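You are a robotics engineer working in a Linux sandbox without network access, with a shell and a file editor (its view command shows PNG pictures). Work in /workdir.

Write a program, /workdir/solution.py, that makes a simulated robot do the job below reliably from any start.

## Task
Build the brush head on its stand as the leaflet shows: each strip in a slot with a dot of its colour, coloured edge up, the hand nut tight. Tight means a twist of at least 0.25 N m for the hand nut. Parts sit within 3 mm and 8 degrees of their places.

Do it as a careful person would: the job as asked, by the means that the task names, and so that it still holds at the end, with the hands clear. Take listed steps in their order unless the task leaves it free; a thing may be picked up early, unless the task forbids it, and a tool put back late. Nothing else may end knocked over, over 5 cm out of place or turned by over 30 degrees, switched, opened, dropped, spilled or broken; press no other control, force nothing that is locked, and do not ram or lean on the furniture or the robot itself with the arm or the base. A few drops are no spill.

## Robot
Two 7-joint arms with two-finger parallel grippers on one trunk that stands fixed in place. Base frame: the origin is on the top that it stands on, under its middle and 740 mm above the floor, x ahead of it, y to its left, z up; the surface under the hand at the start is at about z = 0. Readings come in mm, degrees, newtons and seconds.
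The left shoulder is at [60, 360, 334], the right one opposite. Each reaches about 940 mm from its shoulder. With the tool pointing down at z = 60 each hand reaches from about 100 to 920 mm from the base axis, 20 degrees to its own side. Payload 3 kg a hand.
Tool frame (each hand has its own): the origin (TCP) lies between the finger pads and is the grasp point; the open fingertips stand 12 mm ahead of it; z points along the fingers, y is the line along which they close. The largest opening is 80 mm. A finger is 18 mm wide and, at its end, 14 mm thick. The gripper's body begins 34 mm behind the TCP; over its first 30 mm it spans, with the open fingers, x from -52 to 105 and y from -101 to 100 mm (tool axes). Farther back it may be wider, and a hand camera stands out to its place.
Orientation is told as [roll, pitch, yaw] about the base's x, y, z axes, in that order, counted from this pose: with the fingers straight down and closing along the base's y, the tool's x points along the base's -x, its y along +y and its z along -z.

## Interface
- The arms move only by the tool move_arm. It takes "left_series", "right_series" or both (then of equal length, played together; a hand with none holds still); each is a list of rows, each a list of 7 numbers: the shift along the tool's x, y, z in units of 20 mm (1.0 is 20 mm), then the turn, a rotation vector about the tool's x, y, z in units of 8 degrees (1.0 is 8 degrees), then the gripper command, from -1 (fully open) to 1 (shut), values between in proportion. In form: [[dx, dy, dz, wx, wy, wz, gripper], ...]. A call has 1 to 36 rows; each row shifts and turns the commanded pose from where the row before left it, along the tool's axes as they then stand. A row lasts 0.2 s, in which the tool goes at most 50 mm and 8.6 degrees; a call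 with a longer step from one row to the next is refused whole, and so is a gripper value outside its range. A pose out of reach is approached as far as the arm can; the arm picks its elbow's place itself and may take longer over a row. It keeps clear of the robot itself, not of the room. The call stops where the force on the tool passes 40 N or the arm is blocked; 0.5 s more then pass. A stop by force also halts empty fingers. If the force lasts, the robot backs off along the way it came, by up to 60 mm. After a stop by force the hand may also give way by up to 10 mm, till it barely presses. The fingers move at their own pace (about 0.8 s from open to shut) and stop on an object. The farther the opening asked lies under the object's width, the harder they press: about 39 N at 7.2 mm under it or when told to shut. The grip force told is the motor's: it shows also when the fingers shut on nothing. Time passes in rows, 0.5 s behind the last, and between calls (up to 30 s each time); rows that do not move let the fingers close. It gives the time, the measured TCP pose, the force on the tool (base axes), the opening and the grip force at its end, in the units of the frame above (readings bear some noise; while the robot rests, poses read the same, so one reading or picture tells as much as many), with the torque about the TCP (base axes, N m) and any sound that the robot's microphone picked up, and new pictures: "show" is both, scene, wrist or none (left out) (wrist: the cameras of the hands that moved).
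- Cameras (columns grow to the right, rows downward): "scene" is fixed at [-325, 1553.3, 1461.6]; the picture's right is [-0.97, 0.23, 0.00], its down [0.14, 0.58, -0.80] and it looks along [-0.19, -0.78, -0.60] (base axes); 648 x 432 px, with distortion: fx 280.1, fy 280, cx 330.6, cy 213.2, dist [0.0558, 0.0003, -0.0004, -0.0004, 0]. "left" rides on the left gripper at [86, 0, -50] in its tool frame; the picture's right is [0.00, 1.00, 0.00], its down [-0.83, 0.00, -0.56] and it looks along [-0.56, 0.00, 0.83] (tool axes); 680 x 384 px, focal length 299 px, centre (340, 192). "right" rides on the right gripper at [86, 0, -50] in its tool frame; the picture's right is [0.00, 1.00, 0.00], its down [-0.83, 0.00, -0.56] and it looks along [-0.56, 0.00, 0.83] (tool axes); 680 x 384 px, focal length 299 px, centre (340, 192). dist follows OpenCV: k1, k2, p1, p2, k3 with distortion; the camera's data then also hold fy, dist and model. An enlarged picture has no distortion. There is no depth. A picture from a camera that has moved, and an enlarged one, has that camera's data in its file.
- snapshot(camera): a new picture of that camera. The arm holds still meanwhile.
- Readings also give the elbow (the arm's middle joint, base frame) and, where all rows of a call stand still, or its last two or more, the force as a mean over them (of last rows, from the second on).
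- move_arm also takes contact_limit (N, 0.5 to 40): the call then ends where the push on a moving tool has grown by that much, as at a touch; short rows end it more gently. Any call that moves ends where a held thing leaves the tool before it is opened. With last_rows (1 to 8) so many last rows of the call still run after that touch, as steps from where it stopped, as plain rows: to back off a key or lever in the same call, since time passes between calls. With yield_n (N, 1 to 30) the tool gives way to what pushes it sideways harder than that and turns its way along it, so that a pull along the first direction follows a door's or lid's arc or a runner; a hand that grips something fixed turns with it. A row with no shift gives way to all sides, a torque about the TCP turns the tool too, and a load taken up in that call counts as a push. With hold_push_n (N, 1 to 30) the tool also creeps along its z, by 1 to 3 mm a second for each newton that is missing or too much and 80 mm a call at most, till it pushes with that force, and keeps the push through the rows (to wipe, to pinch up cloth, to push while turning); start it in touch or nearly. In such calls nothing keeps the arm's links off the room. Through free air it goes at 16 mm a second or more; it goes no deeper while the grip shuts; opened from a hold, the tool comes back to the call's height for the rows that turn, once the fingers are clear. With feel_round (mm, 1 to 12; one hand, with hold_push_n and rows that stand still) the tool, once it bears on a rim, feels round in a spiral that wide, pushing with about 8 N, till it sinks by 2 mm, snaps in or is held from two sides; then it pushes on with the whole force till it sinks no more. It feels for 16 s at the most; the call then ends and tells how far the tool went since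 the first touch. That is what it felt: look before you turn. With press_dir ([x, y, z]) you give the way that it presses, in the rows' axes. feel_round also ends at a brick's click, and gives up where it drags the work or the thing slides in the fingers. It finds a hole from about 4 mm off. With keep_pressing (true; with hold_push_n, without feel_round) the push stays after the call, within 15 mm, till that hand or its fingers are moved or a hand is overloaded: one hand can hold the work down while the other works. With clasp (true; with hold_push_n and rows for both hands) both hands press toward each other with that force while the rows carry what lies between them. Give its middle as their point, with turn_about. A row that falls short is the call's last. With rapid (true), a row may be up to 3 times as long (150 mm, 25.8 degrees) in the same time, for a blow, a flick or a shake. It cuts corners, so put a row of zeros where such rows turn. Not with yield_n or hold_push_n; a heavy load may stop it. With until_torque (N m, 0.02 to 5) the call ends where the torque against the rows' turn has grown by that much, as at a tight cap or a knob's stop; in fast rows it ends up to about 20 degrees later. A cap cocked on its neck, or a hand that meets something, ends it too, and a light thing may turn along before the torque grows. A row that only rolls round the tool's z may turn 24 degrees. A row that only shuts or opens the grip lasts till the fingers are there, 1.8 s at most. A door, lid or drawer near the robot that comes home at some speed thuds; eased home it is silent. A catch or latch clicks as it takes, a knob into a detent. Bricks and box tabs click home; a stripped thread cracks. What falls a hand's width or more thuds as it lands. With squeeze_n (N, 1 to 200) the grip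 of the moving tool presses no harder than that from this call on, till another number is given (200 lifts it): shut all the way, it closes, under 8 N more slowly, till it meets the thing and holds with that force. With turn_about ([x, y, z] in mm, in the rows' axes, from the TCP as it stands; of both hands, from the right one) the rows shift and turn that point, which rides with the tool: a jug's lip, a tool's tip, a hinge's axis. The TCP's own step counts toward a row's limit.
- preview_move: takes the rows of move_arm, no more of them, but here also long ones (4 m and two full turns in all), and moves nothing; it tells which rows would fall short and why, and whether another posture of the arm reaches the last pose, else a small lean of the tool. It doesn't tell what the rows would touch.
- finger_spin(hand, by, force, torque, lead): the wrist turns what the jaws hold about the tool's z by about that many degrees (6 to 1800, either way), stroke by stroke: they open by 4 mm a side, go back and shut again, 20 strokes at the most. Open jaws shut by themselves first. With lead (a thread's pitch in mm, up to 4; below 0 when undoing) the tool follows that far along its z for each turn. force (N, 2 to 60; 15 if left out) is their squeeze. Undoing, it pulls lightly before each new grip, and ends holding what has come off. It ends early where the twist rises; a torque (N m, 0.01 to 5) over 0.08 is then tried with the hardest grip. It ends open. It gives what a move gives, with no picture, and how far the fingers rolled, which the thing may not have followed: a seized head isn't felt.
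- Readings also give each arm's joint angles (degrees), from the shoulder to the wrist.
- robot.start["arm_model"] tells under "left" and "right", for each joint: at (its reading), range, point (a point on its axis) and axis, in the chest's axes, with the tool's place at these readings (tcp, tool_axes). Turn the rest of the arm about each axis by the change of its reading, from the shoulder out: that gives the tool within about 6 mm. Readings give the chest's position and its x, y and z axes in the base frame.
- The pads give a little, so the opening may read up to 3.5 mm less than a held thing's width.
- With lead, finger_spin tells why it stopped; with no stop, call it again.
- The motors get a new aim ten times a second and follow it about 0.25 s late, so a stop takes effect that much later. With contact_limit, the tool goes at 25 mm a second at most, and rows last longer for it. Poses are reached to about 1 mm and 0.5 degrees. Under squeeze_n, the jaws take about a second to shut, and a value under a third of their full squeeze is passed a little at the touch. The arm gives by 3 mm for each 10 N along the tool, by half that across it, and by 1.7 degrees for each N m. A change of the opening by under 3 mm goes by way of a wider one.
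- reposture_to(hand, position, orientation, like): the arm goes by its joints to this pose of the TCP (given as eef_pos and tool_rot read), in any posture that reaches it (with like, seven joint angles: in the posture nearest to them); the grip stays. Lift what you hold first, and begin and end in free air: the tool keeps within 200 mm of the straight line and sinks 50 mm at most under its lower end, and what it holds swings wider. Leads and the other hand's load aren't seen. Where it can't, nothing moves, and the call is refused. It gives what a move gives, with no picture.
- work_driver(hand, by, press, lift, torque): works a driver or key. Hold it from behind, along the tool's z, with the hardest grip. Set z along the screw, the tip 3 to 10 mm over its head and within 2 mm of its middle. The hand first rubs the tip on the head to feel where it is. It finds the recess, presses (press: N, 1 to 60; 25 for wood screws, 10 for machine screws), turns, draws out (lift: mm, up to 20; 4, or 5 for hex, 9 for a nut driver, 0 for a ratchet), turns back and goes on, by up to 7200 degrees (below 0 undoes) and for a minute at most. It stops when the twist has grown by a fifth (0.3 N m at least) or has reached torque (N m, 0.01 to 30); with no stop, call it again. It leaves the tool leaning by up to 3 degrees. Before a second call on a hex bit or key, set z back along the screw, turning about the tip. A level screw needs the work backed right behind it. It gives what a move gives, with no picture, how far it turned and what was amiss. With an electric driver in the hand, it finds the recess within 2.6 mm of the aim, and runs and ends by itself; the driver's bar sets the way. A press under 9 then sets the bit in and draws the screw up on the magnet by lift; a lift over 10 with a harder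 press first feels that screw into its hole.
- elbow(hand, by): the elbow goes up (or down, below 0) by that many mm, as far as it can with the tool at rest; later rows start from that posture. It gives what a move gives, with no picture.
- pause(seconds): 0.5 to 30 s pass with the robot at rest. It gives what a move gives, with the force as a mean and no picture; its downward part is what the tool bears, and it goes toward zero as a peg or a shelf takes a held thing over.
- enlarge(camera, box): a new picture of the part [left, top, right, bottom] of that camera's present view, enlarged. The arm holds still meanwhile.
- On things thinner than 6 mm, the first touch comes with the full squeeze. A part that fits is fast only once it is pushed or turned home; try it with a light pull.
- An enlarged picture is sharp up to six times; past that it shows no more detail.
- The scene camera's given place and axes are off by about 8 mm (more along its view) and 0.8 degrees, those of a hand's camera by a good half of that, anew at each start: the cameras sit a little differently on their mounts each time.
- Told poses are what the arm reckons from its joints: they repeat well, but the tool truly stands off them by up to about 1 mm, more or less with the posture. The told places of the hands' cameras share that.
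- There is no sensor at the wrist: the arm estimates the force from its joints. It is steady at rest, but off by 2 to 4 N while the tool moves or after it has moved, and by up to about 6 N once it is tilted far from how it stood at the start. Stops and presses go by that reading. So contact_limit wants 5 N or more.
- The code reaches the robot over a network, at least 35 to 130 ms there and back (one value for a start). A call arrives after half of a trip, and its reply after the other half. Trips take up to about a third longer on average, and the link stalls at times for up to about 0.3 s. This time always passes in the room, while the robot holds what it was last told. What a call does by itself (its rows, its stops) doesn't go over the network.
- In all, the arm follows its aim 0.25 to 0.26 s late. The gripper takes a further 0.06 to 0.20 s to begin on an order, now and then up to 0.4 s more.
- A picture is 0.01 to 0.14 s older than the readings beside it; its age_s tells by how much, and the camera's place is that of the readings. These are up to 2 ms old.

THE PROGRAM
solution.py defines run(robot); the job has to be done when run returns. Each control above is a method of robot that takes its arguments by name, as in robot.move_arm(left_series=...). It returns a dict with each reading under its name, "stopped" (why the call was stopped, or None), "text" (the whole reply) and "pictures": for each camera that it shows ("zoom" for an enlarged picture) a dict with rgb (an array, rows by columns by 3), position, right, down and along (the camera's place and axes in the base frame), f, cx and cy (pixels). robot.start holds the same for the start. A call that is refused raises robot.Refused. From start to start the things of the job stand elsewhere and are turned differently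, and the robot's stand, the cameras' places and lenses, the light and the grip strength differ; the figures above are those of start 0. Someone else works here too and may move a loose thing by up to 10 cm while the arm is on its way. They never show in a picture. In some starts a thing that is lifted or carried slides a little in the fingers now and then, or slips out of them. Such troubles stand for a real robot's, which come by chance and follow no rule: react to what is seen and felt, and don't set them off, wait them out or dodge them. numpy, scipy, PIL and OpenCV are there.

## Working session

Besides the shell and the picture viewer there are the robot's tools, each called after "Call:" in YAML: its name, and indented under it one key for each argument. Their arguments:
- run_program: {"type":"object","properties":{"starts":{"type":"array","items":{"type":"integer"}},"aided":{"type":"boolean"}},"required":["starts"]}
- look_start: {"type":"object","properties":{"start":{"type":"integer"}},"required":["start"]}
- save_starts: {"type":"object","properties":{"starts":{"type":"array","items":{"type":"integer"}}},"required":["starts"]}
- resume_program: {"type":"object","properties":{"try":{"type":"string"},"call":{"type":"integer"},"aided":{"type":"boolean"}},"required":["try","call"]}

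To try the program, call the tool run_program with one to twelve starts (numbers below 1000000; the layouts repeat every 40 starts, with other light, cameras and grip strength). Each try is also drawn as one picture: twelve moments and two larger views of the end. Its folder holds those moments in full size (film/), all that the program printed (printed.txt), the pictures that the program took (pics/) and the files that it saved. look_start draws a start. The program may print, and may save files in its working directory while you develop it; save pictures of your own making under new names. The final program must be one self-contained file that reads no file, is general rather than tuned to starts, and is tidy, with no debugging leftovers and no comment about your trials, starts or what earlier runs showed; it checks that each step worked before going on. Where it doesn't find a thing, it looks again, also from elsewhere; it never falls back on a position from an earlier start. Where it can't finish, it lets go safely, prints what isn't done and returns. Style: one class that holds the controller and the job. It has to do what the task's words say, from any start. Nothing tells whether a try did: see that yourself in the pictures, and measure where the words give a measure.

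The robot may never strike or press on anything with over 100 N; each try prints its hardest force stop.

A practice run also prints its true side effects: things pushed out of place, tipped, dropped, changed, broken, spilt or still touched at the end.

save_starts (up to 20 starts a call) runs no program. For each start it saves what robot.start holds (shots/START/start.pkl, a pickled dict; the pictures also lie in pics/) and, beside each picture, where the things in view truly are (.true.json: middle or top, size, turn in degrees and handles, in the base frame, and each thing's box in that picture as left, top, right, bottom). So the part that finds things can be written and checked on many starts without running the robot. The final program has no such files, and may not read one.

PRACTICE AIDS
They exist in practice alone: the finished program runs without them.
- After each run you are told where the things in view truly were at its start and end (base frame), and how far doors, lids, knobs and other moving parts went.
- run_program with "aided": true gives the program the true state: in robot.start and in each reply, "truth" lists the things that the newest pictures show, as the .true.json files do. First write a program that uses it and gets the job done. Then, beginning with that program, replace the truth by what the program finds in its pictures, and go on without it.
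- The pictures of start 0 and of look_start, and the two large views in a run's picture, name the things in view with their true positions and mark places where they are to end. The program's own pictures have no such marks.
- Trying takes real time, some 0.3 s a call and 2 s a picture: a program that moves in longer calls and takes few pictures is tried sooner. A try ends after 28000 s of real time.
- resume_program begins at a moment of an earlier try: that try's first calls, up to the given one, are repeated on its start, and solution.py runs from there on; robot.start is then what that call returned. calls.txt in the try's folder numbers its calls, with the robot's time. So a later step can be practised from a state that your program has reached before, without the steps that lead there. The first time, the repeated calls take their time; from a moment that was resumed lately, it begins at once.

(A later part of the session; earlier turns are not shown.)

```bash
cd /workdir; ls -t dev | head -40; cat dev/x_bare.py; cat dev/hook.py; ls runs/032_start1012 | grep -v '^s[0-9]'; tail -30 runs/032_start1012/log.txt | cut -c1-220
```

```text
x_bare.py
hook.py
x_nut3.py
x_probe5.py
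x_probe4.py
b2.sh
t_gf.py
x_nut2.py
t_stuck.py
t_edge.py
t_w63.py
x_nut.py
t_dots.py
t_nut.py
t_63.py
t_mount.py
t_ref.py
t_s29.py
t_s24.py
t_r11b.py
t_pv.py
t_pairs.py
t_hue.py
t_bu2.py
t_bu.py
mk_pairs.py
t_rack.py
t_rect.py
t_r11.py
ins.py
x_drop.py
t_map.py
t_land.py
t_flat.py
t_lost2.py
t_lost.py
t_all.py
t_own.py
t_ko.py
x_probe3.py
VAR = {}
LISTS = {4: ('washer', 'nut'), 5: ('washer', 'flange', 'nut'), 1: ('ring', 'flange', 'hub', 'flange', 'ring', 'nut'), 2: ('ring', 'flange', 'hub', 'flange', 'ring', 'washer', 'nut'),
         3: ('ring', 'ring', 'flange', 'hub', 'flange', 'washer', 'nut')}
class Probe(DevJob):
    def tr(s, hand): return {t['name']: t for t in s.robot.snapshot(camera=hand)['truth']}
    def st(s, hand):
        y = s.tr(hand); g = lambda n: y[n]['yaw'] if n in y else np.nan
        return np.array([g('hand nut'), g('thick washer'), g('slotted hub')], float), int(y['hand nut']['centre'][2]), int(y['thick washer']['centre'][2]) if 'thick washer' in y else 0
    def seats(s, kind):
        if kind == 'nut': return [s.stand.pose @ shift(z=140) @ turn(Z, yaw) for yaw in range(0, 360, 30)]
        if s.var > 3 and kind in ('washer', 'flange'): return [s.stand.pose @ shift(z={'washer': 128, 'flange': 134}[kind]) @ turn(Z, yaw) for yaw in range(0, 360, 30)]
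        return super().seats(kind)
    def lower_onto(s, seat):
        if s.held.kind != 'flange' or s.var != 5: return super().lower_onto(seat)
        hand = s.held.hand; _, over, last = s.mount_path('flange', seat, s.held.in_hand)
        s.move(hand, over, 25); s.move(hand, shift(z=26) @ last, 10); s.home_in(hand, shift(z=20) @ last, 3); s.home_in(hand, last, 1.8, contact_limit=7)
        return True
    def tighten(s, hand, seat):
        arm = s.arm[hand]
        limit = arm.high[6] if arm.axes[6] @ arm.tool[:3, 2] > 0 else arm.low[6]
        room = lambda: abs(limit - s.joints(hand)[6]) - 6
        st = lambda: s.st(hand)
        S = Record(tot=0.0, last=st()[0][0], w0=st()[0][1])
        print('variant', s.var, hand, 'on tip', st(), 'grip', s.now[hand + '_gripper_force'])
        def note(a):
            r = st(); y = r[0][0]; S.tot += a + wrap(S.last - y - a); S.last = y; return r
        for i in range(1 if s.var == 5 else 5):
            s.now = s.robot.finger_spin(hand=hand, by=400, force=15, torque=0.3, lead=1.5)
            s.aim[hand], s.jaw[hand] = s.tcp(hand), s.now[hand + '_opening']
            r = note(400); print('%d:z%d%s' % (S.tot, r[1], '!' * bool(s.now['stopped'])), end=' ')
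            if s.now['stopped']: print(s.now['stopped']); break
        xy = s.tcp(hand)[:2, 3].copy()
        def roll(a):
            n = int(np.ceil(abs(a) / 23 + 1e-6)); poses = [s.aim[hand] @ turn(Z, a * (k + 1) / n) for k in range(n)]
            s.now = s.robot.move_arm(**{hand + '_series': s.rows(hand, poses)}); s.aim[hand] = poses[-1]
            assert not s.now['stopped'], s.now['stopped']
        def grip(want, off=8):
            s.set_jaws(hand, 50); roll(room() - want)
            h = yaw_of(s.aim[hand]); y = st()[0][0]
            pose = turn(Z, h + wrap(y + off - h, 45) + 180) @ DOWN; pose[:3, 3] = *xy, 160.46 - S.tot / 240 + 7
            s.move(hand, pose, 5); s.set_jaws(hand, 0)
        S.zs = None
        def step(a):
            s.move(hand, s.aim[hand] @ turn(Z, a)); t = s.twist(hand); b = S.tot; r = note(a)
            zs = '' if r[1:] == S.zs else '(z%d/%d)' % r[1:]; S.zs = r[1:]
            print('%d%s:%d%s' % (S.tot, '' if np.isnan(r[0][1]) else 'w%d' % wrap(S.w0 - r[0][1]), 100 * t, zs), end=' ')
            return (S.tot - b) / a, t
        def slow(a, n):
            poses = [s.aim[hand] @ turn(Z, a * (k + 1) / n) for k in range(n)]
            s.now = s.robot.move_arm(**{hand + '_series': s.rows(hand, poses)}); s.aim[hand] = poses[-1]
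            first = s.now[hand + '_ft_torque'][2]
            t = np.mean([s.robot.pause(seconds=0.5)[hand + '_ft_torque'][2] for _ in range(2)]); b = S.tot; r = note(a)
            print('%dw%d:%d/%d' % (S.tot, wrap(S.w0 - r[0][1]), 100 * first, 100 * t), end=' ')
            return (S.tot - b) / a, t
        def back():
            print('\n  back', end=' '); grip(100, 0); print('zero %.2f' % s.twist(hand), end=' ')
            for i in range(14): slow(-0.6, 6)
            for i in range(4): slow(-7, 36)
        grip(280); print('\nslow', end=' ')
        for i in range(3): step(25)
        for i in range(14):
            share, t = slow(14, 36)
            if share < 0.4 or t > 0.6: break
        back()
        print('\nfast', end=' '); grip(200)
        for i in range(10):
            share, t = step(20)
            if (share < 0.4 and i) or t > 0.6: break
        back()
        s.set_jaws(hand, 54)
        raise KeyboardInterrupt
    def run(s):
        s.var = VAR.get(s.now['left_eef_pos'][0], 2)
        s.survey()
        try:
            for kind in LISTS[s.var]: s.do_step(kind)
        except KeyboardInterrupt: pass
DevJob = Probe
import time as _time, traceback as _tb, pickle as _pk, builtins as _bi
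np.set_printoptions(precision=1, suppress=True, linewidth=200)
_K = {'end flange': 'flange', 'hand nut': 'nut', 'slotted hub': 'hub', 'spacer ring': 'ring', 'thick washer': 'washer',
      'red brush strip': 'red', 'blue brush strip': 'blue', 'dressing stand': 'stand'}
def _vec(p): return np.array([*p[:3, 3], *Rotation.from_matrix(p[:3, :3]).as_rotvec(degrees=True)])
def _fmt(v):
    if isinstance(v, Record):
        if hasattr(v, 'kind'): return '<%s %s t%.0f y%.0f s%.2f/%d>' % (v.kind, v.pose[:3, 3], tilt_of(v.pose), yaw_of(v.pose), v.share, v.seen)
        if hasattr(v, 'path'): return '<way %s c%.0f %s lean%.0f yaw%.0f>' % (v.hand, v.cost, v.path[-1][:3, 3], 180 - tilt_of(v.path[-1]), yaw_of(v.path[-1] @ DOWN))
        if hasattr(v, 'image'): return '<shot %s>' % getattr(v, 'n', '')
        return '<rec>'
    if isinstance(v, np.ndarray): return str(v[:3, 3]) if v.shape == (4, 4) else str(v) if v.size < 8 else '<arr>'
    if isinstance(v, (list, tuple)): return '[%d: %s]' % (len(v), _fmt(v[0])) if len(v) > 3 else '(' + ','.join(map(_fmt, v)) + ')'
    if isinstance(v, float): return '%.2f' % v
    return str(v)
class DevJob(BrushHeadJob):
    def __init__(s, robot):
        s.log = open('log.txt', 'w'); s.depth = 0; s.truth = {}; s.nshot = 0; s.ncall = 0; s.last_truth = []
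        class P:
            Refused = robot.Refused; start = robot.start
            def __getattr__(_, n):
                def f(**k):
                    s.ncall += 1
                    try: o = getattr(robot, n)(**k)
                    except robot.Refused as e: s.say('REFUSED', n, str(e)[:200]); raise
                    if o.get('truth'): s.last_truth = o['truth']
                    if n == 'preview_move':
                        if 'fall short' in o['text']: s.say('preview', o['text'][:200].replace('\n', ' '))
                    else:
                        snd = [l for l in o['text'].split('\n') if 'sound' in l or 'heard' in l]
                        if o.get('stopped') or snd:
                            h = k.get('hand') or ('left' if 'left_series' in k else 'right')
                            s.say('  !', n, o.get('stopped'), snd, o[h + '_eef_pos'], o[h + '_force'], o[h + '_opening'])
                    return o
                return f
        super().__init__(P())
    def say(s, *a): _bi.print('%6.1f %4d' % (s.now['t'], s.ncall), ' ' * s.depth, *a, file=s.log, flush=True)
    def shot(s, hand, picture):
        r = super().shot(hand, picture); s.nshot += 1; r.n = s.nshot; r.truth = s.last_truth
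        d = dict(vars(r)); d['image'] = np.asarray(picture['rgb'], np.uint8)
        d['state'] = dict(lens=s.lens, stand=s.stand, board=s.board, leaflet=s.leaflet, loose=s.loose, built=s.built, held=s.held, wood=s.wood,
                          parked=s.parked, builders=s.builders, now={k: v for k, v in s.now.items() if k not in ('pictures', 'arm_model', 'truth')})
        _pk.dump(d, open('s%03d.pkl' % r.n, 'wb'))
        return r
    def fit(s, shots, parts, reaches, also=()):
        super().fit(shots, parts, reaches, also)
        if len(shots) <= 2 and len(parts) == 1:
            p = parts[0]; near = [t for t in shots[0].truth if _K.get(t['name']) == p.kind]
            c = p.pose[:3, 3] + (73 * Z if p.kind == 'stand' else 0)
            t = min(near, key=lambda t: np.linalg.norm(c - t['centre'])) if near else None
            s.say('fit', [x.n for x in shots], _fmt(p), 'd', _vec(inv(p.prior) @ p.pose), '' if t is None else 'err %s t%s' % (c - t['centre'], t.get('tilt')))
            s.fits.append(([x.n for x in shots], p.kind, p.pose.copy(), p.share))
    fits = []
def _traced(name):
    inner = getattr(DevJob, name)
    def f(s, *a, **k):
        t0 = _time.process_time(); quiet = name in _QUIET
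        if not quiet: s.say('>', name, *map(_fmt, a))
        s.depth += 1
        try: r = inner(s, *a, **k)
        finally: s.depth -= 1
        extra = ''
        if name == 'look_in_hand' and s.held is not None: extra = _vec(DOWN @ s.held.in_hand)
        if name in ('holds', 'set_jaws'): extra = (s.now['left_opening'], s.now['right_opening'])
        if name == 'move': extra = (s.now[a[0] + '_eef_pos'], s.now[a[0] + '_force'])
        if name in ('holds', 'in_reach') and r or name == 'move' and r and not k: return r
        s.say('=' if quiet else '<', name, *(map(_fmt, a) if quiet else ()), '->', _fmt(r), extra, '(%.1fs)' % (_time.process_time() - t0))
        return r
    setattr(DevJob, name, f)
_QUIET = 'plan_drag choose_set_down plan_fetch plan_shift plan_mount plan_set_down go_look go_see spot_kit spot_leaflet holds move enter stays_in_reach is_seen swing'.split()
for _n in _QUIET + ('find_kit calibrate survey clear_the_way do_step examine search pick look_again look_in_hand mount_held lower_onto '
                    'close_in lift drag leave_on_stand check_seat find_on_stand set_down shift_part look_at_stand look_at_hub spin tighten nut_stands_fast withdraw').split() + globals().get('_MORE', []):
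    if hasattr(DevJob, _n): _traced(_n)
def run(robot):
    job = DevJob(robot)
    _pk.dump({k: v for k, v in robot.start.items()}, open('start.pkl', 'wb'))
    try: job.run()
    except Exception: job.say(_tb.format_exc()); print(_tb.format_exc()[-600:])
    _pk.dump(job.fits, open('fits.pkl', 'wb'))
    print('t=%.0f calls=%d shots=%d cpu=%.0f' % (job.now['t'], job.ncall, job.nshot, _time.process_time()))
calls.txt
film
film.png
fits.pkl
log.txt
pics
printed.txt
solution.py
start.pkl
 709.9  574    > look_at_stand right
 709.9  576     fit [110, 111] <stand [365.5  95.6  11.5] t0 y0 s0.95/99> d [-0.6  0.2 -0.5  0.1 -0.   0. ] 
 709.9  576    < look_at_stand -> True  (0.2s)
 709.9  576    > look_in_hand
 709.9  577     fit [112] <nut [328.2 105.1 222.4] t0 y-150 s0.88/92> d [-0.2 -0.5 -0.  -0.1  0.  -0.5] 
 709.9  577    < look_in_hand -> True [ 0.4 -0.3 -7.2 -0.2  0.4 44.7] (0.0s)
 709.9  577    > lower_onto [365.4  95.4 151.5]
 714.4  582        ! move_arm stopped in row 7 (right hand): the force on the tool changed by as much as was asked; the commanded pose now lies on the row's line, as far along as the tool got [] [366.1, 95.2, 168.2] [0.6
 716.3  582     = move right [365.8  95.  162.7] 1.80 -> False ([366.1, 95.2, 168.2], [0.6, 0.1, 1.3]) (0.0s)
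 716.3  582    < lower_onto -> True  (0.0s)
 716.3  582    > leave_on_stand <nut [257.7 250.6  20.1] t0 y-115 s0.98/159> <way right c0 [365.9  95.3 163. ] lean0 yaw165> [365.4  95.4 151.5]
 716.3  582     > tighten right [365.4  95.4 151.5]
 716.3  582      > spin right 1 0.50
 849.4  585         ! finger_spin the twist at the wrist rose to the torque asked for [] [365.9, 95.2, 157.9] [1.0, 2.1, 0.9] 58.0
 887.2  585      < spin -> None  (0.2s)
 924.6  609      > nut_stands_fast right
 970.4  659      < nut_stands_fast -> True  (0.1s)
 970.4  659     < tighten -> True  (0.4s)
 982.5  663     > check_seat right nut [365.4  95.4 151.5] True
 982.5  663      > find_on_stand right nut [365.4  95.4 151.5]
 982.5  664       fit [113] <nut [364.7  95.1 151.6] t1 y-140 s0.96/84> d [ 0.8 -0.2  0.1  0.7  1.  -0.1] 
 982.5  664      < find_on_stand -> <nut [364.7  95.1 151.6] t1 y-140 s0.96/84>  (0.0s)
 982.5  664     < check_seat -> True  (0.0s)
 982.5  664    < leave_on_stand -> True  (0.5s)
 982.5  664   < mount_held -> True  (0.8s)
 982.5  664  < do_step -> None  (1.3s)
 982.5  664  > withdraw
 982.5  664   = holds -> False (42.6, 47.9) (0.0s)
 986.0  665   = swing right [  0. -30.   0.  80.   0.  80.   0.] -> True  (0.0s)
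 986.0  665  < withdraw -> None  (0.0s)
```

```bash
cd /workdir; for d in runs/04[0-3]*; do echo == $d $(wc -l < $d/printed.txt); done; cat runs/043_start25/printed.txt | cut -c1-260 | tail -40; grep -n "CHAMFER" src/*.py
```

```text
== runs/040_start13 8
== runs/040_start17 8
== runs/040_start20 8
== runs/040_start21 8
== runs/040_start25 8
== runs/040_start3 8
== runs/040_start32 8
== runs/040_start34 8
== runs/040_start4 8
== runs/041_start17 13
== runs/041_start3 13
== runs/041_start4 13
== runs/042_start17 12
== runs/042_start3 8
== runs/042_start4 12
== runs/043_start25 6
== runs/043_start4 6
variant 2 right on tip (array([-23.,   5.,   0.]), 160, 142) grip 43.4
402:z159 803:z157 1204:z155 1604:z154 2004:z152 
slow 2030w0:0(z152/142) 2055w0:-15 2079w0:6 2094w0:27/18 2107w1:43/23 2120w1:57/25 2124w1:36/32 
  back zero 0.05 2124w1:-16/-13 2123w1:-20/-15 2122w1:-49/-26 2122w1:-32/-29 2121w1:-32/-21 2121w1:-24/-9 2120w1:-48/-32 2120w1:-32/-32 2119w1:-51/-39 2118w1:-26/-5 2118w1:-40/-23 2117w1:-16/-11 2116w1:-43/-17 2116w1:-5/-9 2109w0:-37/-18 2102w0:-28/-24 2095w0:
fast 2108w0:10 2122w0:28 2123w0:29 
  back zero -0.05 2122w0:-28/-3 2122w0:-31/-25 2121w0:-26/-32 2120w0:-55/-33 2120w0:-24/-27 2119w0:-50/-27 2119w0:-30/0 2118w0:-42/-20 2118w0:-23/2 2117w0:-36/-24 2116w-1:-34/-12 2115w-1:-38/-26 2115w-1:-33/-21 2114w-1:-69/-38 2108w-1:-25/-10 2100w-1:-32/-15 2
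src/10_head.py:22:CHAMFER = {"ring": 0.14, "flange": 0.12, "washer": 0.115, "nut": 0.1}
src/40_fit.py:79:        radius, top = ROUND[kind][0] - CHAMFER[kind], ROUND[kind][1] / 2 - CHAMFER[kind]
```

```bash
cd /workdir; for d in runs/04[0-3]*; do echo "== $d"; cut -c1-420 $d/printed.txt | grep -v '^t='; done
```

```text
== runs/040_start13
variant 2 right on tip (array([173., 153., -90.]), 160, 142) grip 40.3
399:z159 798:z157 1196:z156 1595:z154 1989:z152 
push 0 2004w0:-4(z152/142) 2019w0:-22 2034w0:-12 2049w0:-10 2064w0:-10 2079w0:0 2094w1:8 2109w1:7 2124w1:0 2139w2:7 2154w3:-5 2168w4:0(z151/141) 2183w4:7 2198w5:13 2213w7:7 2223w8:-1 2227w9:16 
  back 2225w8:-3 2224w6:0 2222w5:-9 2220w5:0 2216w4:-3 2212w3:-3 2204w2:0 2196w1:-3 2180w0:-12 2164w-1:-9(z151/142) 2123w-2:-19(z152/142) 
push 4 F 8.5 2138w-2:-6 2146w-1:1 
  back 2144w-2:6 2142w-2:-7 2140w-3:-16 2138w-3:3 2134w-4:9 2130w-4:0 2122w-4:-2 2114w-5:-25 2098w-5:-5 2082w-6:-2 2042w-6:-8 
push -2.5 F -8.6 2057w-6:-16 2071w-6:5 2087w-6:-4 2102w-5:-9 2117w-5:3 2132w-4:9 2147w-4:2 2161w-3:-2 2177w-2:13(z151/141) 2192w-1:5 2207w0:6 2222w1:13 2229w2:64 
  back 2228w1:-12 2227w0:4 2227w0:16 2227w0:9 2225w-1:-7 2221w-2:-18 2213w-4:-7 2205w-4:7 2189w-6:4 2173w-7:-18 2134w-8:-9(z152/142) t=1097 calls=815 shots=80 cpu=45
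== runs/040_start17
variant 2 left on tip (array([  -7., -108.,   90.]), 160, 142) grip 25.1
399:z159 798:z157 1198:z155 1598:z154 1998:z152 
push 0 2013w0:1(z152/142) 2028w0:4 2043w0:12 2058w0:2 2073w0:1 2088w0:14 2103w0:17 2118w1:18 2133w1:-2 2148w2:-2 2163w3:13(z151/142) 2178w4:10(z151/141) 2193w5:19 2208w6:28 2218w7:17 2221w8:30 
  back 2219w7:10 2217w6:4 2215w5:12 2213w4:16 2209w3:5 2205w2:12 2197w2:-5 2189w1:3 2173w0:4 2157w-1:4(z152/142) 2117w-2:14 
push 4 F 12.0 2132w-1:8 2146w-1:0 2160w0:11(z151/142) 2173w1:14(z151/141) 2185w2:21 2199w3:13 2214w4:8 2229w6:18 2230w6:49 
  back 2229w5:1 2228w5:1 2227w4:6 2226w3:10 2226w2:5 2225w2:2 2220w1:-6 2212w0:17 2196w-1:10 2180w-2:10 2140w-4:0(z152/142) 
push -2.5 F -5.7 2154w-3:10 2169w-2:4(z151/141) 2184w-1:9 2192w0:9 
  back 2191w-1:8 2189w-2:4 2187w-3:4 2185w-3:9 2180w-4:17 2177w-5:7 2169w-5:6 2161w-6:12(z151/142) 2145w-7:8(z152/142) 2129w-7:0 2089w-8:9 t=986 calls=788 shots=77 cpu=39
== runs/040_start20
variant 2 left on tip (array([-22.,   1.,  90.]), 160, 142) grip 36.8
399:z159 796:z157 1187:z156 1587:z154 1987:z152 
push 0 2002w0:-32(z152/142) 2017w0:-22 2032w0:-21 2047w0:-26 2063w0:-33 2077w0:-33 2092w0:-32 2107w0:-18 2122w1:-22 2137w2:-26 2152w2:-27 2167w3:-18(z151/141) 2182w4:-12 2197w5:-9 2212w6:-16 2220w7:-7 
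  back 2218w6:-9 2216w5:-18 2214w4:-15 2212w3:-17 2208w2:-17 2204w1:-26 2196w1:-17 2188w0:-22 2172w-1:-21 2156w-2:-2(z152/142) 2116w-3:-6 
push 4 F 7.5 2123w-3:-12 2138w-2:-1 2153w-1:-11 2168w-1:-4(z151/141) 2183w0:-7 2198w2:-9 2213w3:-10 2228w5:0 2236w5:47 
  back 2236w5:-19 2236w5:-11 2236w5:-34 2235w4:-20 2231w3:-19 2227w1:-14 2219w0:-21 2211w-1:-19 2195w-2:-24 2179w-3:-26 2139w-4:-19(z152/142) 
push -2.5 F -6.6 2153w-3:-3 2168w-2:-6(z151/142) 2183w-1:-6(z151/141) 2198w0:-19 2211w1:-11 2212w2:-13 
  back 2211w1:-9 2209w0:-15 2207w-1:-14 2205w-2:-13 2201w-3:-19 2197w-3:-11 2189w-4:-19 2180w-5:-17 2165w-6:-17(z151/142) 2149w-7:-21(z152/142) 2109w-8:0 t=1026 calls=770 shots=73 cpu=37
== runs/040_start21
variant 2 left on tip (array([  96.,  -91., -180.]), 160, 142) grip 25.6
401:z159 802:z157 1202:z155 1603:z154 2003:z152 
push 0 2018w0:-2(z152/142) 2033w0:-4 2048w0:7 2063w0:1 2079w0:5 2094w0:0 2109w0:11 2124w1:7 2139w1:13 2154w2:-3 2169w3:11(z151/141) 2184w4:11 2199w5:16 2214w6:13 2229w7:26 2233w8:32 
  back 2232w7:10 2232w6:5 2231w6:5 2231w6:3 2231w5:16 2227w4:-10 2219w3:4 2212w2:2 2195w1:14 2179w0:10 2139w-1:12(z152/142) 
push 4 F 10.4 2154w0:6 2169w1:8(z151/141) 2184w2:7 2198w3:16 2213w5:23 2225w6:11 2226w7:17 
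  back 2224w6:-4 2222w5:-1 2220w4:10 2218w3:2 2214w2:-16 2210w1:-8 2202w0:-6 2194w-1:4 2178w-2:3 2162w-3:1(z151/142) 2122w-4:-4(z152/142) 
push -2.5 F -4.2 2137w-3:8 2152w-3:-4 2167w-2:6(z151/142) 2182w-1:14(z151/141) 2197w0:12 2212w1:12 2227w3:19 2232w4:11 
  back 2230w3:14 2228w2:5 2226w1:-3 2224w0:10 2220w-1:8 2217w-3:1 2209w-4:0 2201w-5:-4 2185w-6:2 2169w-6:13 2128w-7:12(z152/142) t=984 calls=748 shots=69 cpu=34
== runs/040_start25
variant 2 right on tip (array([-142.,  -26.,  180.]), 160, 142) grip 44.1
401:z159 802:z157 1203:z155 1604:z154 2006:z152 
push 0 2021w0:4(z152/142) 2036w0:-14 2051w0:-9 2066w0:-1 2081w0:3 2096w0:1 2111w0:9 2126w1:0 2141w1:13 2156w2:4 2171w3:0(z151/141) 2186w4:7 2201w5:16 2216w6:6 2231w8:20 2237w8:14 
  back 2235w7:-3 2232w6:0 2230w5:-12 2228w4:0 2224w3:-1 2220w2:-7 2212w1:-12 2204w0:-1 2187w-1:9 2171w-2:6 2131w-3:5(z152/142) 
push 4 F 10.8 2145w-3:5 2160w-2:-4(z151/142) 2173w-1:2(z151/141) 2184w0:-4 2199w1:4 2214w3:2 2228w4:5 2237w5:92 
  back 2236w4:-1 2236w4:4 2235w4:-6 2234w3:3 2230w1:-3 2226w0:-17 2218w-1:-15 2211w-2:0 2194w-3:13 2179w-4:13 2138w-6:-2(z152/142) 
push -2.5 F -4.9 2153w-5:3 2168w-4:-14(z151/142) 2183w-3:4(z151/141) 2197w-2:3 2205w-1:5 
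  back 2204w-2:2 2202w-3:-1 2199w-3:4 2197w-4:-4 2194w-5:0 2190w-6:-2 2182w-6:-9 2173w-7:-11 2158w-8:0(z152/142) 2142w-8:7 2101w-9:-2 t=1009 calls=797 shots=79 cpu=42
== runs/040_start3
variant 1 right on tip (array([-112.,  -90.,  -90.]), 160, 22) grip 38.4
400:z159 800:z157 1199:z155 1596:z154 1991:z152 
push 0 2006w0:-1(z152/22) 2021w0:-7 2036w0:-3 2051w0:-13 2066w0:-17 2081w0:-8 2096w0:-5 2110w0:-3 2125w0:0 2140w0:1 2148w0:3 
  back 2147w0:-21 2145w0:-20 2143w0:-23 2140w0:-17 2136w0:-5 2132w0:-5 2124w0:3 2116w0:-2 2100w0:5 2084w0:2 2044w0:5 
push 4 F 9.5 2058w0:-3 2073w0:-17 2088w0:-8 2103w0:-2 2118w0:-8 2133w0:0 2148w0:21 2160w0:25(z151/22) 2161w0:55 
  back 2159w0:-23 2158w0:-30 2156w0:-27(z152/22) 2154w0:-29 2150w0:-28 2146w0:-31 2138w0:-11 2130w0:-6 2113w0:-22 2097w0:-4 2057w0:-14 
push -2.5 F -3.6 2072w0:-6 2087w0:-16 2102w0:-6 2117w0:-12 2132w0:5 2147w0:18 2160w0:27(z151/22) 2160w0:10 
  back 2159w0:-34 2157w0:-28 2155w0:-25(z152/22) 2153w0:-31 2149w0:-25 2145w0:-23 2137w0:-13 2129w0:7 2113w0:1 2096w0:0 2056w0:-19 t=988 calls=727 shots=67 cpu=37
== runs/040_start32
variant 3 right on tip (array([-7., 36., 90.]), 160, 142) grip 45.1
400:z159 799:z157 1199:z155 1596:z154 1993:z152 
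push 0 2008w0:-8(z152/142) 2023w0:5 2038w0:-12 2053w0:-1 2068w0:-3 2083w0:10 2098w0:-2 2113w0:10 2128w0:0 2143w1:6 2158w1:-2 2173w2:13(z151/141) 2188w3:19 2203w4:3 2218w5:20 2233w6:20 2248w7:34 
  back 2247w6:-3 2246w5:4 2245w4:0 2245w4:1 2244w4:-2 2241w2:0 2233w1:10 2225w0:0 2209w-1:-1 2193w-2:-2 2153w-4:4(z152/142) 
push 4 F 8.7 2168w-3:12(z151/141) 2183w-2:4 2198w-1:15 2213w1:9 2228w2:14 2242w4:29 2242w4:2 
  back 2240w3:7 2238w2:1 2236w1:13 2234w0:11 2230w-2:9 2226w-3:10 2218w-4:0 2210w-5:10 2194w-5:4 2178w-5:14 2138w-6:3(z152/142) 
push -2.5 F -4.2 2153w-5:11 2168w-4:10(z151/142) 2182w-4:7(z151/141) 2198w-2:22 2212w-1:17 2227w0:17 2240w2:26 2241w2:22 
  back 2239w1:4 2237w0:0 2235w-1:12 2233w-2:2 2229w-4:0 2225w-5:-3 2217w-6:0 2209w-6:1 2193w-7:8 2177w-7:7 2137w-8:9(z152/142) t=1022 calls=808 shots=80 cpu=44
== runs/040_start34
variant 3 left on tip (array([-68.,  64.,   0.]), 160, 142) grip 32.4
401:z159 802:z157 1203:z155 1603:z154 2004:z152 
push 0 2019w0:-13(z152/142) 2034w0:-11 2049w0:-11 2064w0:-8 2079w0:-14 2094w0:-8 2109w0:-14 2124w1:-6 2139w1:-12 2154w2:6 2169w3:-6(z151/142) 2184w3:6(z151/141) 2199w4:1 2214w5:1 2229w6:11 2243w7:23 2249w8:51 
  back 2248w7:-6 2248w6:-10 2247w6:-13 2246w5:-9 2246w5:-3 2244w4:-17 2235w3:-11 2227w1:-12 2212w0:-12 2196w-1:-11 2156w-3:-20(z152/142) 
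push 4 F 12.6 2170w-2:-5(z151/141) 2186w-1:-4 2201w0:8 2216w2:-1 2230w3:1 2245w5:2 2249w6:31 
  back 2247w4:-13 2246w3:-16 2244w2:-26 2242w1:1 2237w-1:-16 2234w-2:-16 2226w-3:-14 2218w-4:-17 2202w-4:-7 2186w-4:-18 2146w-5:-9(z152/142) 
push -2.5 F -7.4 2161w-4:9 2176w-3:-4(z151/141) 2191w-2:0 2206w-1:-2 2220w1:2 2236w3:3 2249w4:7 2250w5:4 
  back 2248w4:-19 2246w2:-15 2244w1:-19 2242w0:-19 2238w-1:-10 2234w-2:-6 2226w-3:-17 2218w-4:-8 2202w-5:-22 2186w-6:-22 2146w-6:-2(z152/142) t=951 calls=748 shots=69 cpu=32
== runs/040_start4
variant 2 left on tip (array([143.,  93., -90.]), 160, 142) grip 42.0
397:z159 797:z157 1198:z156 1598:z154 1998:z152 
push 0 2013w0:2(z152/142) 2029w0:-6 2043w0:10 2058w0:1 2074w0:-1 2089w0:2 2104w0:-1 2119w0:-3 2135w1:-1 2150w1:8 2165w2:8(z151/142) 2180w3:12(z151/141) 2195w4:-5 2210w5:16 2225w6:13 2239w7:52 
  back 2238w6:-6 2237w6:4 2236w5:-10 2236w5:-5 2235w4:0 2231w3:-7 2223w2:-8 2215w1:-3 2199w0:7 2183w-2:-4 2143w-3:-17(z152/142) 
push 4 F 14.1 2158w-3:-8 2173w-2:-13(z151/141) 2188w-1:13 2202w1:7 2217w2:5 2232w4:18 2236w4:1 
  back 2234w3:-14 2232w2:-16 2230w1:-7 2228w0:-14 2224w-1:-3 2220w-2:1 2212w-3:-5 2204w-4:-12 2187w-5:-13 2171w-6:-2 2130w-7:-7(z152/142) 
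push -2.5 F -2.4 2145w-7:-7 2160w-6:-2 2175w-5:14(z151/141) 2190w-4:2 2205w-3:0 2220w-2:16 2235w0:7 2239w0:20 
  back 2237w-1:4 2235w-2:-7 2233w-3:-12 2231w-4:-1 2227w-6:3 2223w-7:-7 2215w-8:-2 2207w-9:3 2191w-9:-7 2175w-10:6 2135w-11:15(z152/142) t=987 calls=745 shots=69 cpu=34
== runs/041_start17
[hand for hand in HANDS if self.plan_mount(hand, "ring", DOWN)]
                                               ~~~~~~~~~~~~~~~^^^^^^^^^^^^^^^^^^^^
  File "solution.py", line 2139, in f
    try: r = inner(s, *a, **k)
             ~~~~~^^^^^^^^^^^^
  File "solution.py", line 1422, in plan_mount
    seats = self.seats(kind)
  File "solution.py", line 2172, in seats
    if s.var > 3: return [s.stand.pose @ shift(z={'washer': 128, 'flange': 134}[kind]) @ turn(Z, yaw) for yaw in range(0, 360, 30)]
                                                 ~~~~~~~~~~~~~~~~~~~~~~~~~~~~~~^^^^^^
KeyError: 'ring'

== runs/041_start3
[hand for hand in HANDS if self.plan_mount(hand, "ring", DOWN)]
                                               ~~~~~~~~~~~~~~~^^^^^^^^^^^^^^^^^^^^
  File "solution.py", line 2139, in f
    try: r = inner(s, *a, **k)
             ~~~~~^^^^^^^^^^^^
  File "solution.py", line 1422, in plan_mount
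    seats = self.seats(kind)
  File "solution.py", line 2172, in seats
    if s.var > 3: return [s.stand.pose @ shift(z={'washer': 128, 'flange': 134}[kind]) @ turn(Z, yaw) for yaw in range(0, 360, 30)]
                                                 ~~~~~~~~~~~~~~~~~~~~~~~~~~~~~~^^^^^^
KeyError: 'ring'

== runs/041_start4
[hand for hand in HANDS if self.plan_mount(hand, "ring", DOWN)]
                                               ~~~~~~~~~~~~~~~^^^^^^^^^^^^^^^^^^^^
  File "solution.py", line 2139, in f
    try: r = inner(s, *a, **k)
             ~~~~~^^^^^^^^^^^^
  File "solution.py", line 1422, in plan_mount
    seats = self.seats(kind)
  File "solution.py", line 2172, in seats
    if s.var > 3: return [s.stand.pose @ shift(z={'washer': 128, 'flange': 134}[kind]) @ turn(Z, yaw) for yaw in range(0, 360, 30)]
                                                 ~~~~~~~~~~~~~~~~~~~~~~~~~~~~~~^^^^^^
KeyError: 'ring'

== runs/042_start17
variant 5 left on tip (array([  -8.,  -96., -124.]), 160, 140) grip 25.8
397:z159 
fwd 413w0:0(z159/140) 428w0:6 443w0:-3 458w0:7 473w0:5 488w0:13(z158/140) 503w0:1 518w0:17 533w0:7 548w0:12 563w0:10 578w0:2 593w0:11 608w3:20 623w17:12 638w31:0 653w46:17 668w51:14 
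fwd 683w58:4 698w65:23 713w72:10 728w78:17(z157/140) 743w83:21 758w90:3 773w95:6 788w102:1 803w109:17 818w115:10 833w121:14 848w127:9 863w134:9 878w140:15 893w147:-8 908w152:1 923w159:20 938w164:0 
fwd 953w170:16 968w177:8(z156/140) 983w-176:9 998w-171:20 1013w-165:16 1028w-159:-7 1043w-153:10 1058w-147:21 1073w-142:17 1088w-135:17 1103w-129:3 1118w-123:1 1133w-117:19 1148w-110:14 1163w-105:-1 1178w-98:4 1193w-92:-3 1208w-85:21(z155/140) 
fwd 1223w-79:-4 1238w-73:5 1253w-66:14 1268w-60:27 1283w-53:8 1298w-47:13 1313w-36:14 1328w-24:16 1343w-8:4 1358w7:18 1373w21:17 1388w37:21 1403w51:11 1417w66:10 1432w81:15 1447w96:-2(z154/140) 1462w111:8 1477w126:3 
  back 1473w122:22 1471w120:14 1469w118:6 1467w116:15 1463w114:13 1459w114:3 1451w107:5 1443w104:5 1427w95:6(z155/140) 1411w90:5 1371w73:6 
fwd 1313w14:1 1328w20:-3 1343w28:13 1358w42:14 1373w57:17 1388w72:19 1403w87:12 1418w102:13 1433w117:16 1448w132:22(z154/140) 1463w147:3 1478w162:9 1493w177:11 1508w-168:8 1523w-153:17 1538w-138:11 1553w-123:12 1568w-108:16 
fwd 1573w-91:-3 1588w-76:16 1603w-60:16 1618w-45:11 1633w-30:20 1647w-15:12 1662w0:10 1677w15:17(z153/140) 1692w29:23 1707w45:22 1722w60:28 1737w74:24 1752w89:13 1767w105:16 1782w119:6 1797w134:-4 1812w149:-3 1827w164:11 
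fwd 2006w8:14(z154/140) 2021w23:8 2035w38:15 2050w53:7(z153/140) 2065w68:5 2079w83:13 2094w98:18 2109w113:7 2123w128:10 2138w143:18 2153w158:26 2168w173:27 2183w-172:13 2198w-157:19 2212w-142:24 2227w-127:25 2242w-112:13 2257w-99:37 
fwd 2259w-101:49 2274w-87:53 2286w-75:53(z152/140) 2292w-68:48 2295w-66:35 
  back 2300w-57:-5(z152/139) 2298w-59:2 2297w-60:-14 2295w-61:-6(z152/140) 2293w-62:-18 2289w-66:-24 2281w-73:-13(z153/140) 2273w-81:-6 2257w-97:-4 2241w-113:6 2200w-153:3 t=1231 calls=1225 shots=54 cpu=69
== runs/042_start3
variant 4 right on tip (array([-96., -65., 178.]), 160, 140) grip 39.2
396:z159 796:z157 1197:z156 1597:z154 1997:z152 
fwd 2012w0:0(z152/140) 2027w0:-5 2042w0:-5 2057w0:4 2073w0:-5 2088w0:-18 2103w0:-4 2118w0:7 2133w0:4 2148w0:-17 2163w0:-18(z151/140) 2178w0:-3 2193w0:-5 2208w0:-9 2223w0:0 2238w0:-4 2253w0:-4 2268w0:7 
fwd 2283w0:1 2298w0:-4 2313w0:-6 2328w0:-8 2343w0:-12 2358w0:-2 2373w0:-13 2388w0:0 2403w0:10(z150/140) 2417w0:-10 2432w0:10 2447w0:9 2462w0:-2 2477w0:-5 2492w0:-7 2507w0:-4 2522w-1:-15 2537w0:3 
fwd 2552w0:30 2565w0:65 2565w0:14 2565w0:-29 
  back 2564w0:-15 2563w0:-25 2561w0:-36 2560w-1:-33 2555w-1:-34 2551w-1:-24 2543w-1:-18 2535w-1:-5 2519w-1:3 2503w-1:11 2463w-1:-3 
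fwd 2478w-1:-5 2493w-1:-18 2508w-1:-7 2523w-1:-15 2538w-1:14 2552w-1:36 2552w-1:12 2556w-1:40 
  back 2555w-1:-33 2553w-1:-29 2551w-1:-17 2549w-1:-15 2545w-1:-13 2541w-1:-16 2533w-1:-10 2525w-1:-2 2509w-1:0 2493w-1:0 2453w-1:-8 t=989 calls=712 shots=51 cpu=50
== runs/042_start4
variant 5 left on tip (array([ 52.,  29., -50.]), 160, 140) grip 42.5
401:z159 
fwd 416w0:-2(z159/140) 430w0:2 445w0:3 460w0:-7 475w0:13 490w0:5(z158/140) 505w0:4 520w0:17 535w0:0 550w0:-10 565w0:5 580w0:-5 595w0:-11 610w5:8 625w20:6 639w34:5 654w49:5 668w62:-5 
fwd 682w76:12 697w84:19 712w88:8 728w94:6(z157/140) 743w100:12 758w106:-4 773w110:5 788w116:6 803w123:2 818w127:7 833w132:11 848w138:-1 863w145:-4 878w151:3 893w156:1 908w161:-4 923w165:0 938w171:-2 
fwd 953w-178:4 968w-163:6(z156/140) 983w-148:9 998w-133:0 1012w-118:2 1027w-103:0 1042w-88:2 1057w-73:5 1071w-58:6 1087w-43:20 1102w-28:2 1116w-13:-4 1131w2:9 1145w17:-9 1160w32:-9 1175w47:-5 1190w62:3 1204w77:1 
fwd 1210w86:5(z155/140) 1225w101:2 1240w116:9 1255w131:-6 1270w146:-4 1285w161:21 1300w176:1 1315w-169:0 1330w-154:0 1345w-139:8 1360w-124:-8 1375w-109:-9 1390w-94:8 1406w-79:16 1421w-64:-11 1436w-49:3 1451w-34:11(z154/140) 1466w-19:6 
  back 1434w-39:-4(z155/140) 1432w-42:3 1430w-44:2 1429w-45:6 1425w-49:2 1421w-53:13 1413w-61:-2 1405w-68:-2 1390w-82:-1 1374w-95:6 1334w-114:-6 
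fwd 1253w167:0 1268w-178:1 1283w-163:-1 1298w-148:1 1313w-133:3 1328w-118:13 1343w-103:-2 1358w-88:9 1373w-73:5 1388w-58:4 1403w-43:15 1418w-28:17 1433w-13:-4 1448w2:7(z154/140) 1463w17:5 1478w32:9 1493w47:-8 1508w62:9 
fwd 1684w-81:15(z155/140) 1699w-66:4 1714w-51:15 1729w-36:13 1744w-21:21 1758w-6:23 1773w9:4 1787w24:20 1802w39:3(z154/140) 1817w54:6 1832w69:2 1847w84:4 1861w99:-1 1876w114:6 1891w129:-2 1906w144:3 1921w159:5 1936w174:11 
fwd 2072w-23:9(z155/140) 2087w-9:10 2103w6:9 2117w21:2 2132w36:13 2147w51:-2 2162w66:15(z154/140) 2177w81:4 2191w96:6 2206w111:5 2221w126:11 2236w141:8 2251w156:3 2266w171:-4 2281w-174:13 2295w-159:-8 2310w-144:9 2324w-129:5 
fwd 2441w-4:-3(z155/140) 2456w11:9 2470w26:14 2485w41:2 2500w56:7 2515w71:20 2529w86:1(z154/140) 2544w101:-2 2559w116:9 2574w131:-3 2588w146:4 2603w161:15 2618w176:10 2633w-169:0 2648w-154:10 2663w-139:9 2677w-124:-13 2692w-109:10 
  back 2648w-156:-11 2645w-156:0 2643w-156:9 2641w-157:0 2637w-159:10 2633w-161:7 2625w-165:3 2617w-169:0 2601w-175:8 2585w177:-5 2545w162:-17 t=1431 calls=1326 shots=62 cpu=67
== runs/043_start25
variant 2 right on tip (array([-23.,   5.,   0.]), 160, 142) grip 43.4
402:z159 803:z157 1204:z155 1604:z154 2004:z152 
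slow 2030w0:0(z152/142) 2055w0:-15 2079w0:6 2094w0:27/18 2107w1:43/23 2120w1:57/25 2124w1:36/32 
  back zero 0.05 2124w1:-16/-13 2123w1:-20/-15 2122w1:-49/-26 2122w1:-32/-29 2121w1:-32/-21 2121w1:-24/-9 2120w1:-48/-32 2120w1:-32/-32 2119w1:-51/-39 2118w1:-26/-5 2118w1:-40/-23 2117w1:-16/-11 2116w1:-43/-17 2116w1:-5/-9 2109w0:-37/-18 2102w0:-28/-24 2095w0:-14/-9 2088w0:-19/-15 
fast 2108w0:10 2122w0:28 2123w0:29 
  back zero -0.05 2122w0:-28/-3 2122w0:-31/-25 2121w0:-26/-32 2120w0:-55/-33 2120w0:-24/-27 2119w0:-50/-27 2119w0:-30/0 2118w0:-42/-20 2118w0:-23/2 2117w0:-36/-24 2116w-1:-34/-12 2115w-1:-38/-26 2115w-1:-33/-21 2114w-1:-69/-38 2108w-1:-25/-10 2100w-1:-32/-15 2094w-1:-24/-11 2087w-1:-9/0 t=971 calls=654 shots=85 cpu=44
== runs/043_start4
variant 2 left on tip (array([-157.,  122.,  -91.]), 160, 142) grip 42.8
399:z159 797:z157 1197:z156 1598:z154 1998:z152 
slow 2023w0:5(z152/142) 2048w0:1 2073w0:-15 2087w1:2/-1 2100w4:9/4 2114w7:1/-2 2128w10:5/-3 2141w13:15/8 2155w16:13/8 2169w20:12/2 2182w25:9/-2 2194w30:14/3 2207w35:20/7 2217w41:-1/-5 2225w45:34/21 2236w51:99/87 
  back zero -0.06 2236w50:-11/-7 2235w50:-22/-18 2235w49:-23/-18 2234w49:-20/-20 2233w48:-21/-14 2233w48:-6/-14 2232w47:-17/-15 2232w47:-11/-6 2231w46:-15/-8 2231w46:-5/-4 2230w45:-8/-1 2229w45:-7/-7 2229w44:-4/-3 2228w44:-13/-14 2221w39:-19/-18 2214w33:1/7 2208w29:-14/-7 2201w26:-1/4 
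fast 2221w27:9(z151/141) 2236w28:96 
  back zero -0.09 2236w28:-15/-11 2235w28:-15/-9 2235w27:-13/-3 2234w27:-10/-4 2233w26:-6/-1 2233w26:-8/-5 2232w25:-10/-9 2232w25:-17/-8 2231w24:-18/-6 2231w24:-8/-4 2230w23:-5/0 2229w23:0/1 2229w23:-11/-3 2228w22:-5/1 2221w18:-14/-6 2214w14:-8/3 2208w10:-20/-16 2201w6:-10/0 t=985 calls=589 shots=69 cpu=32
```

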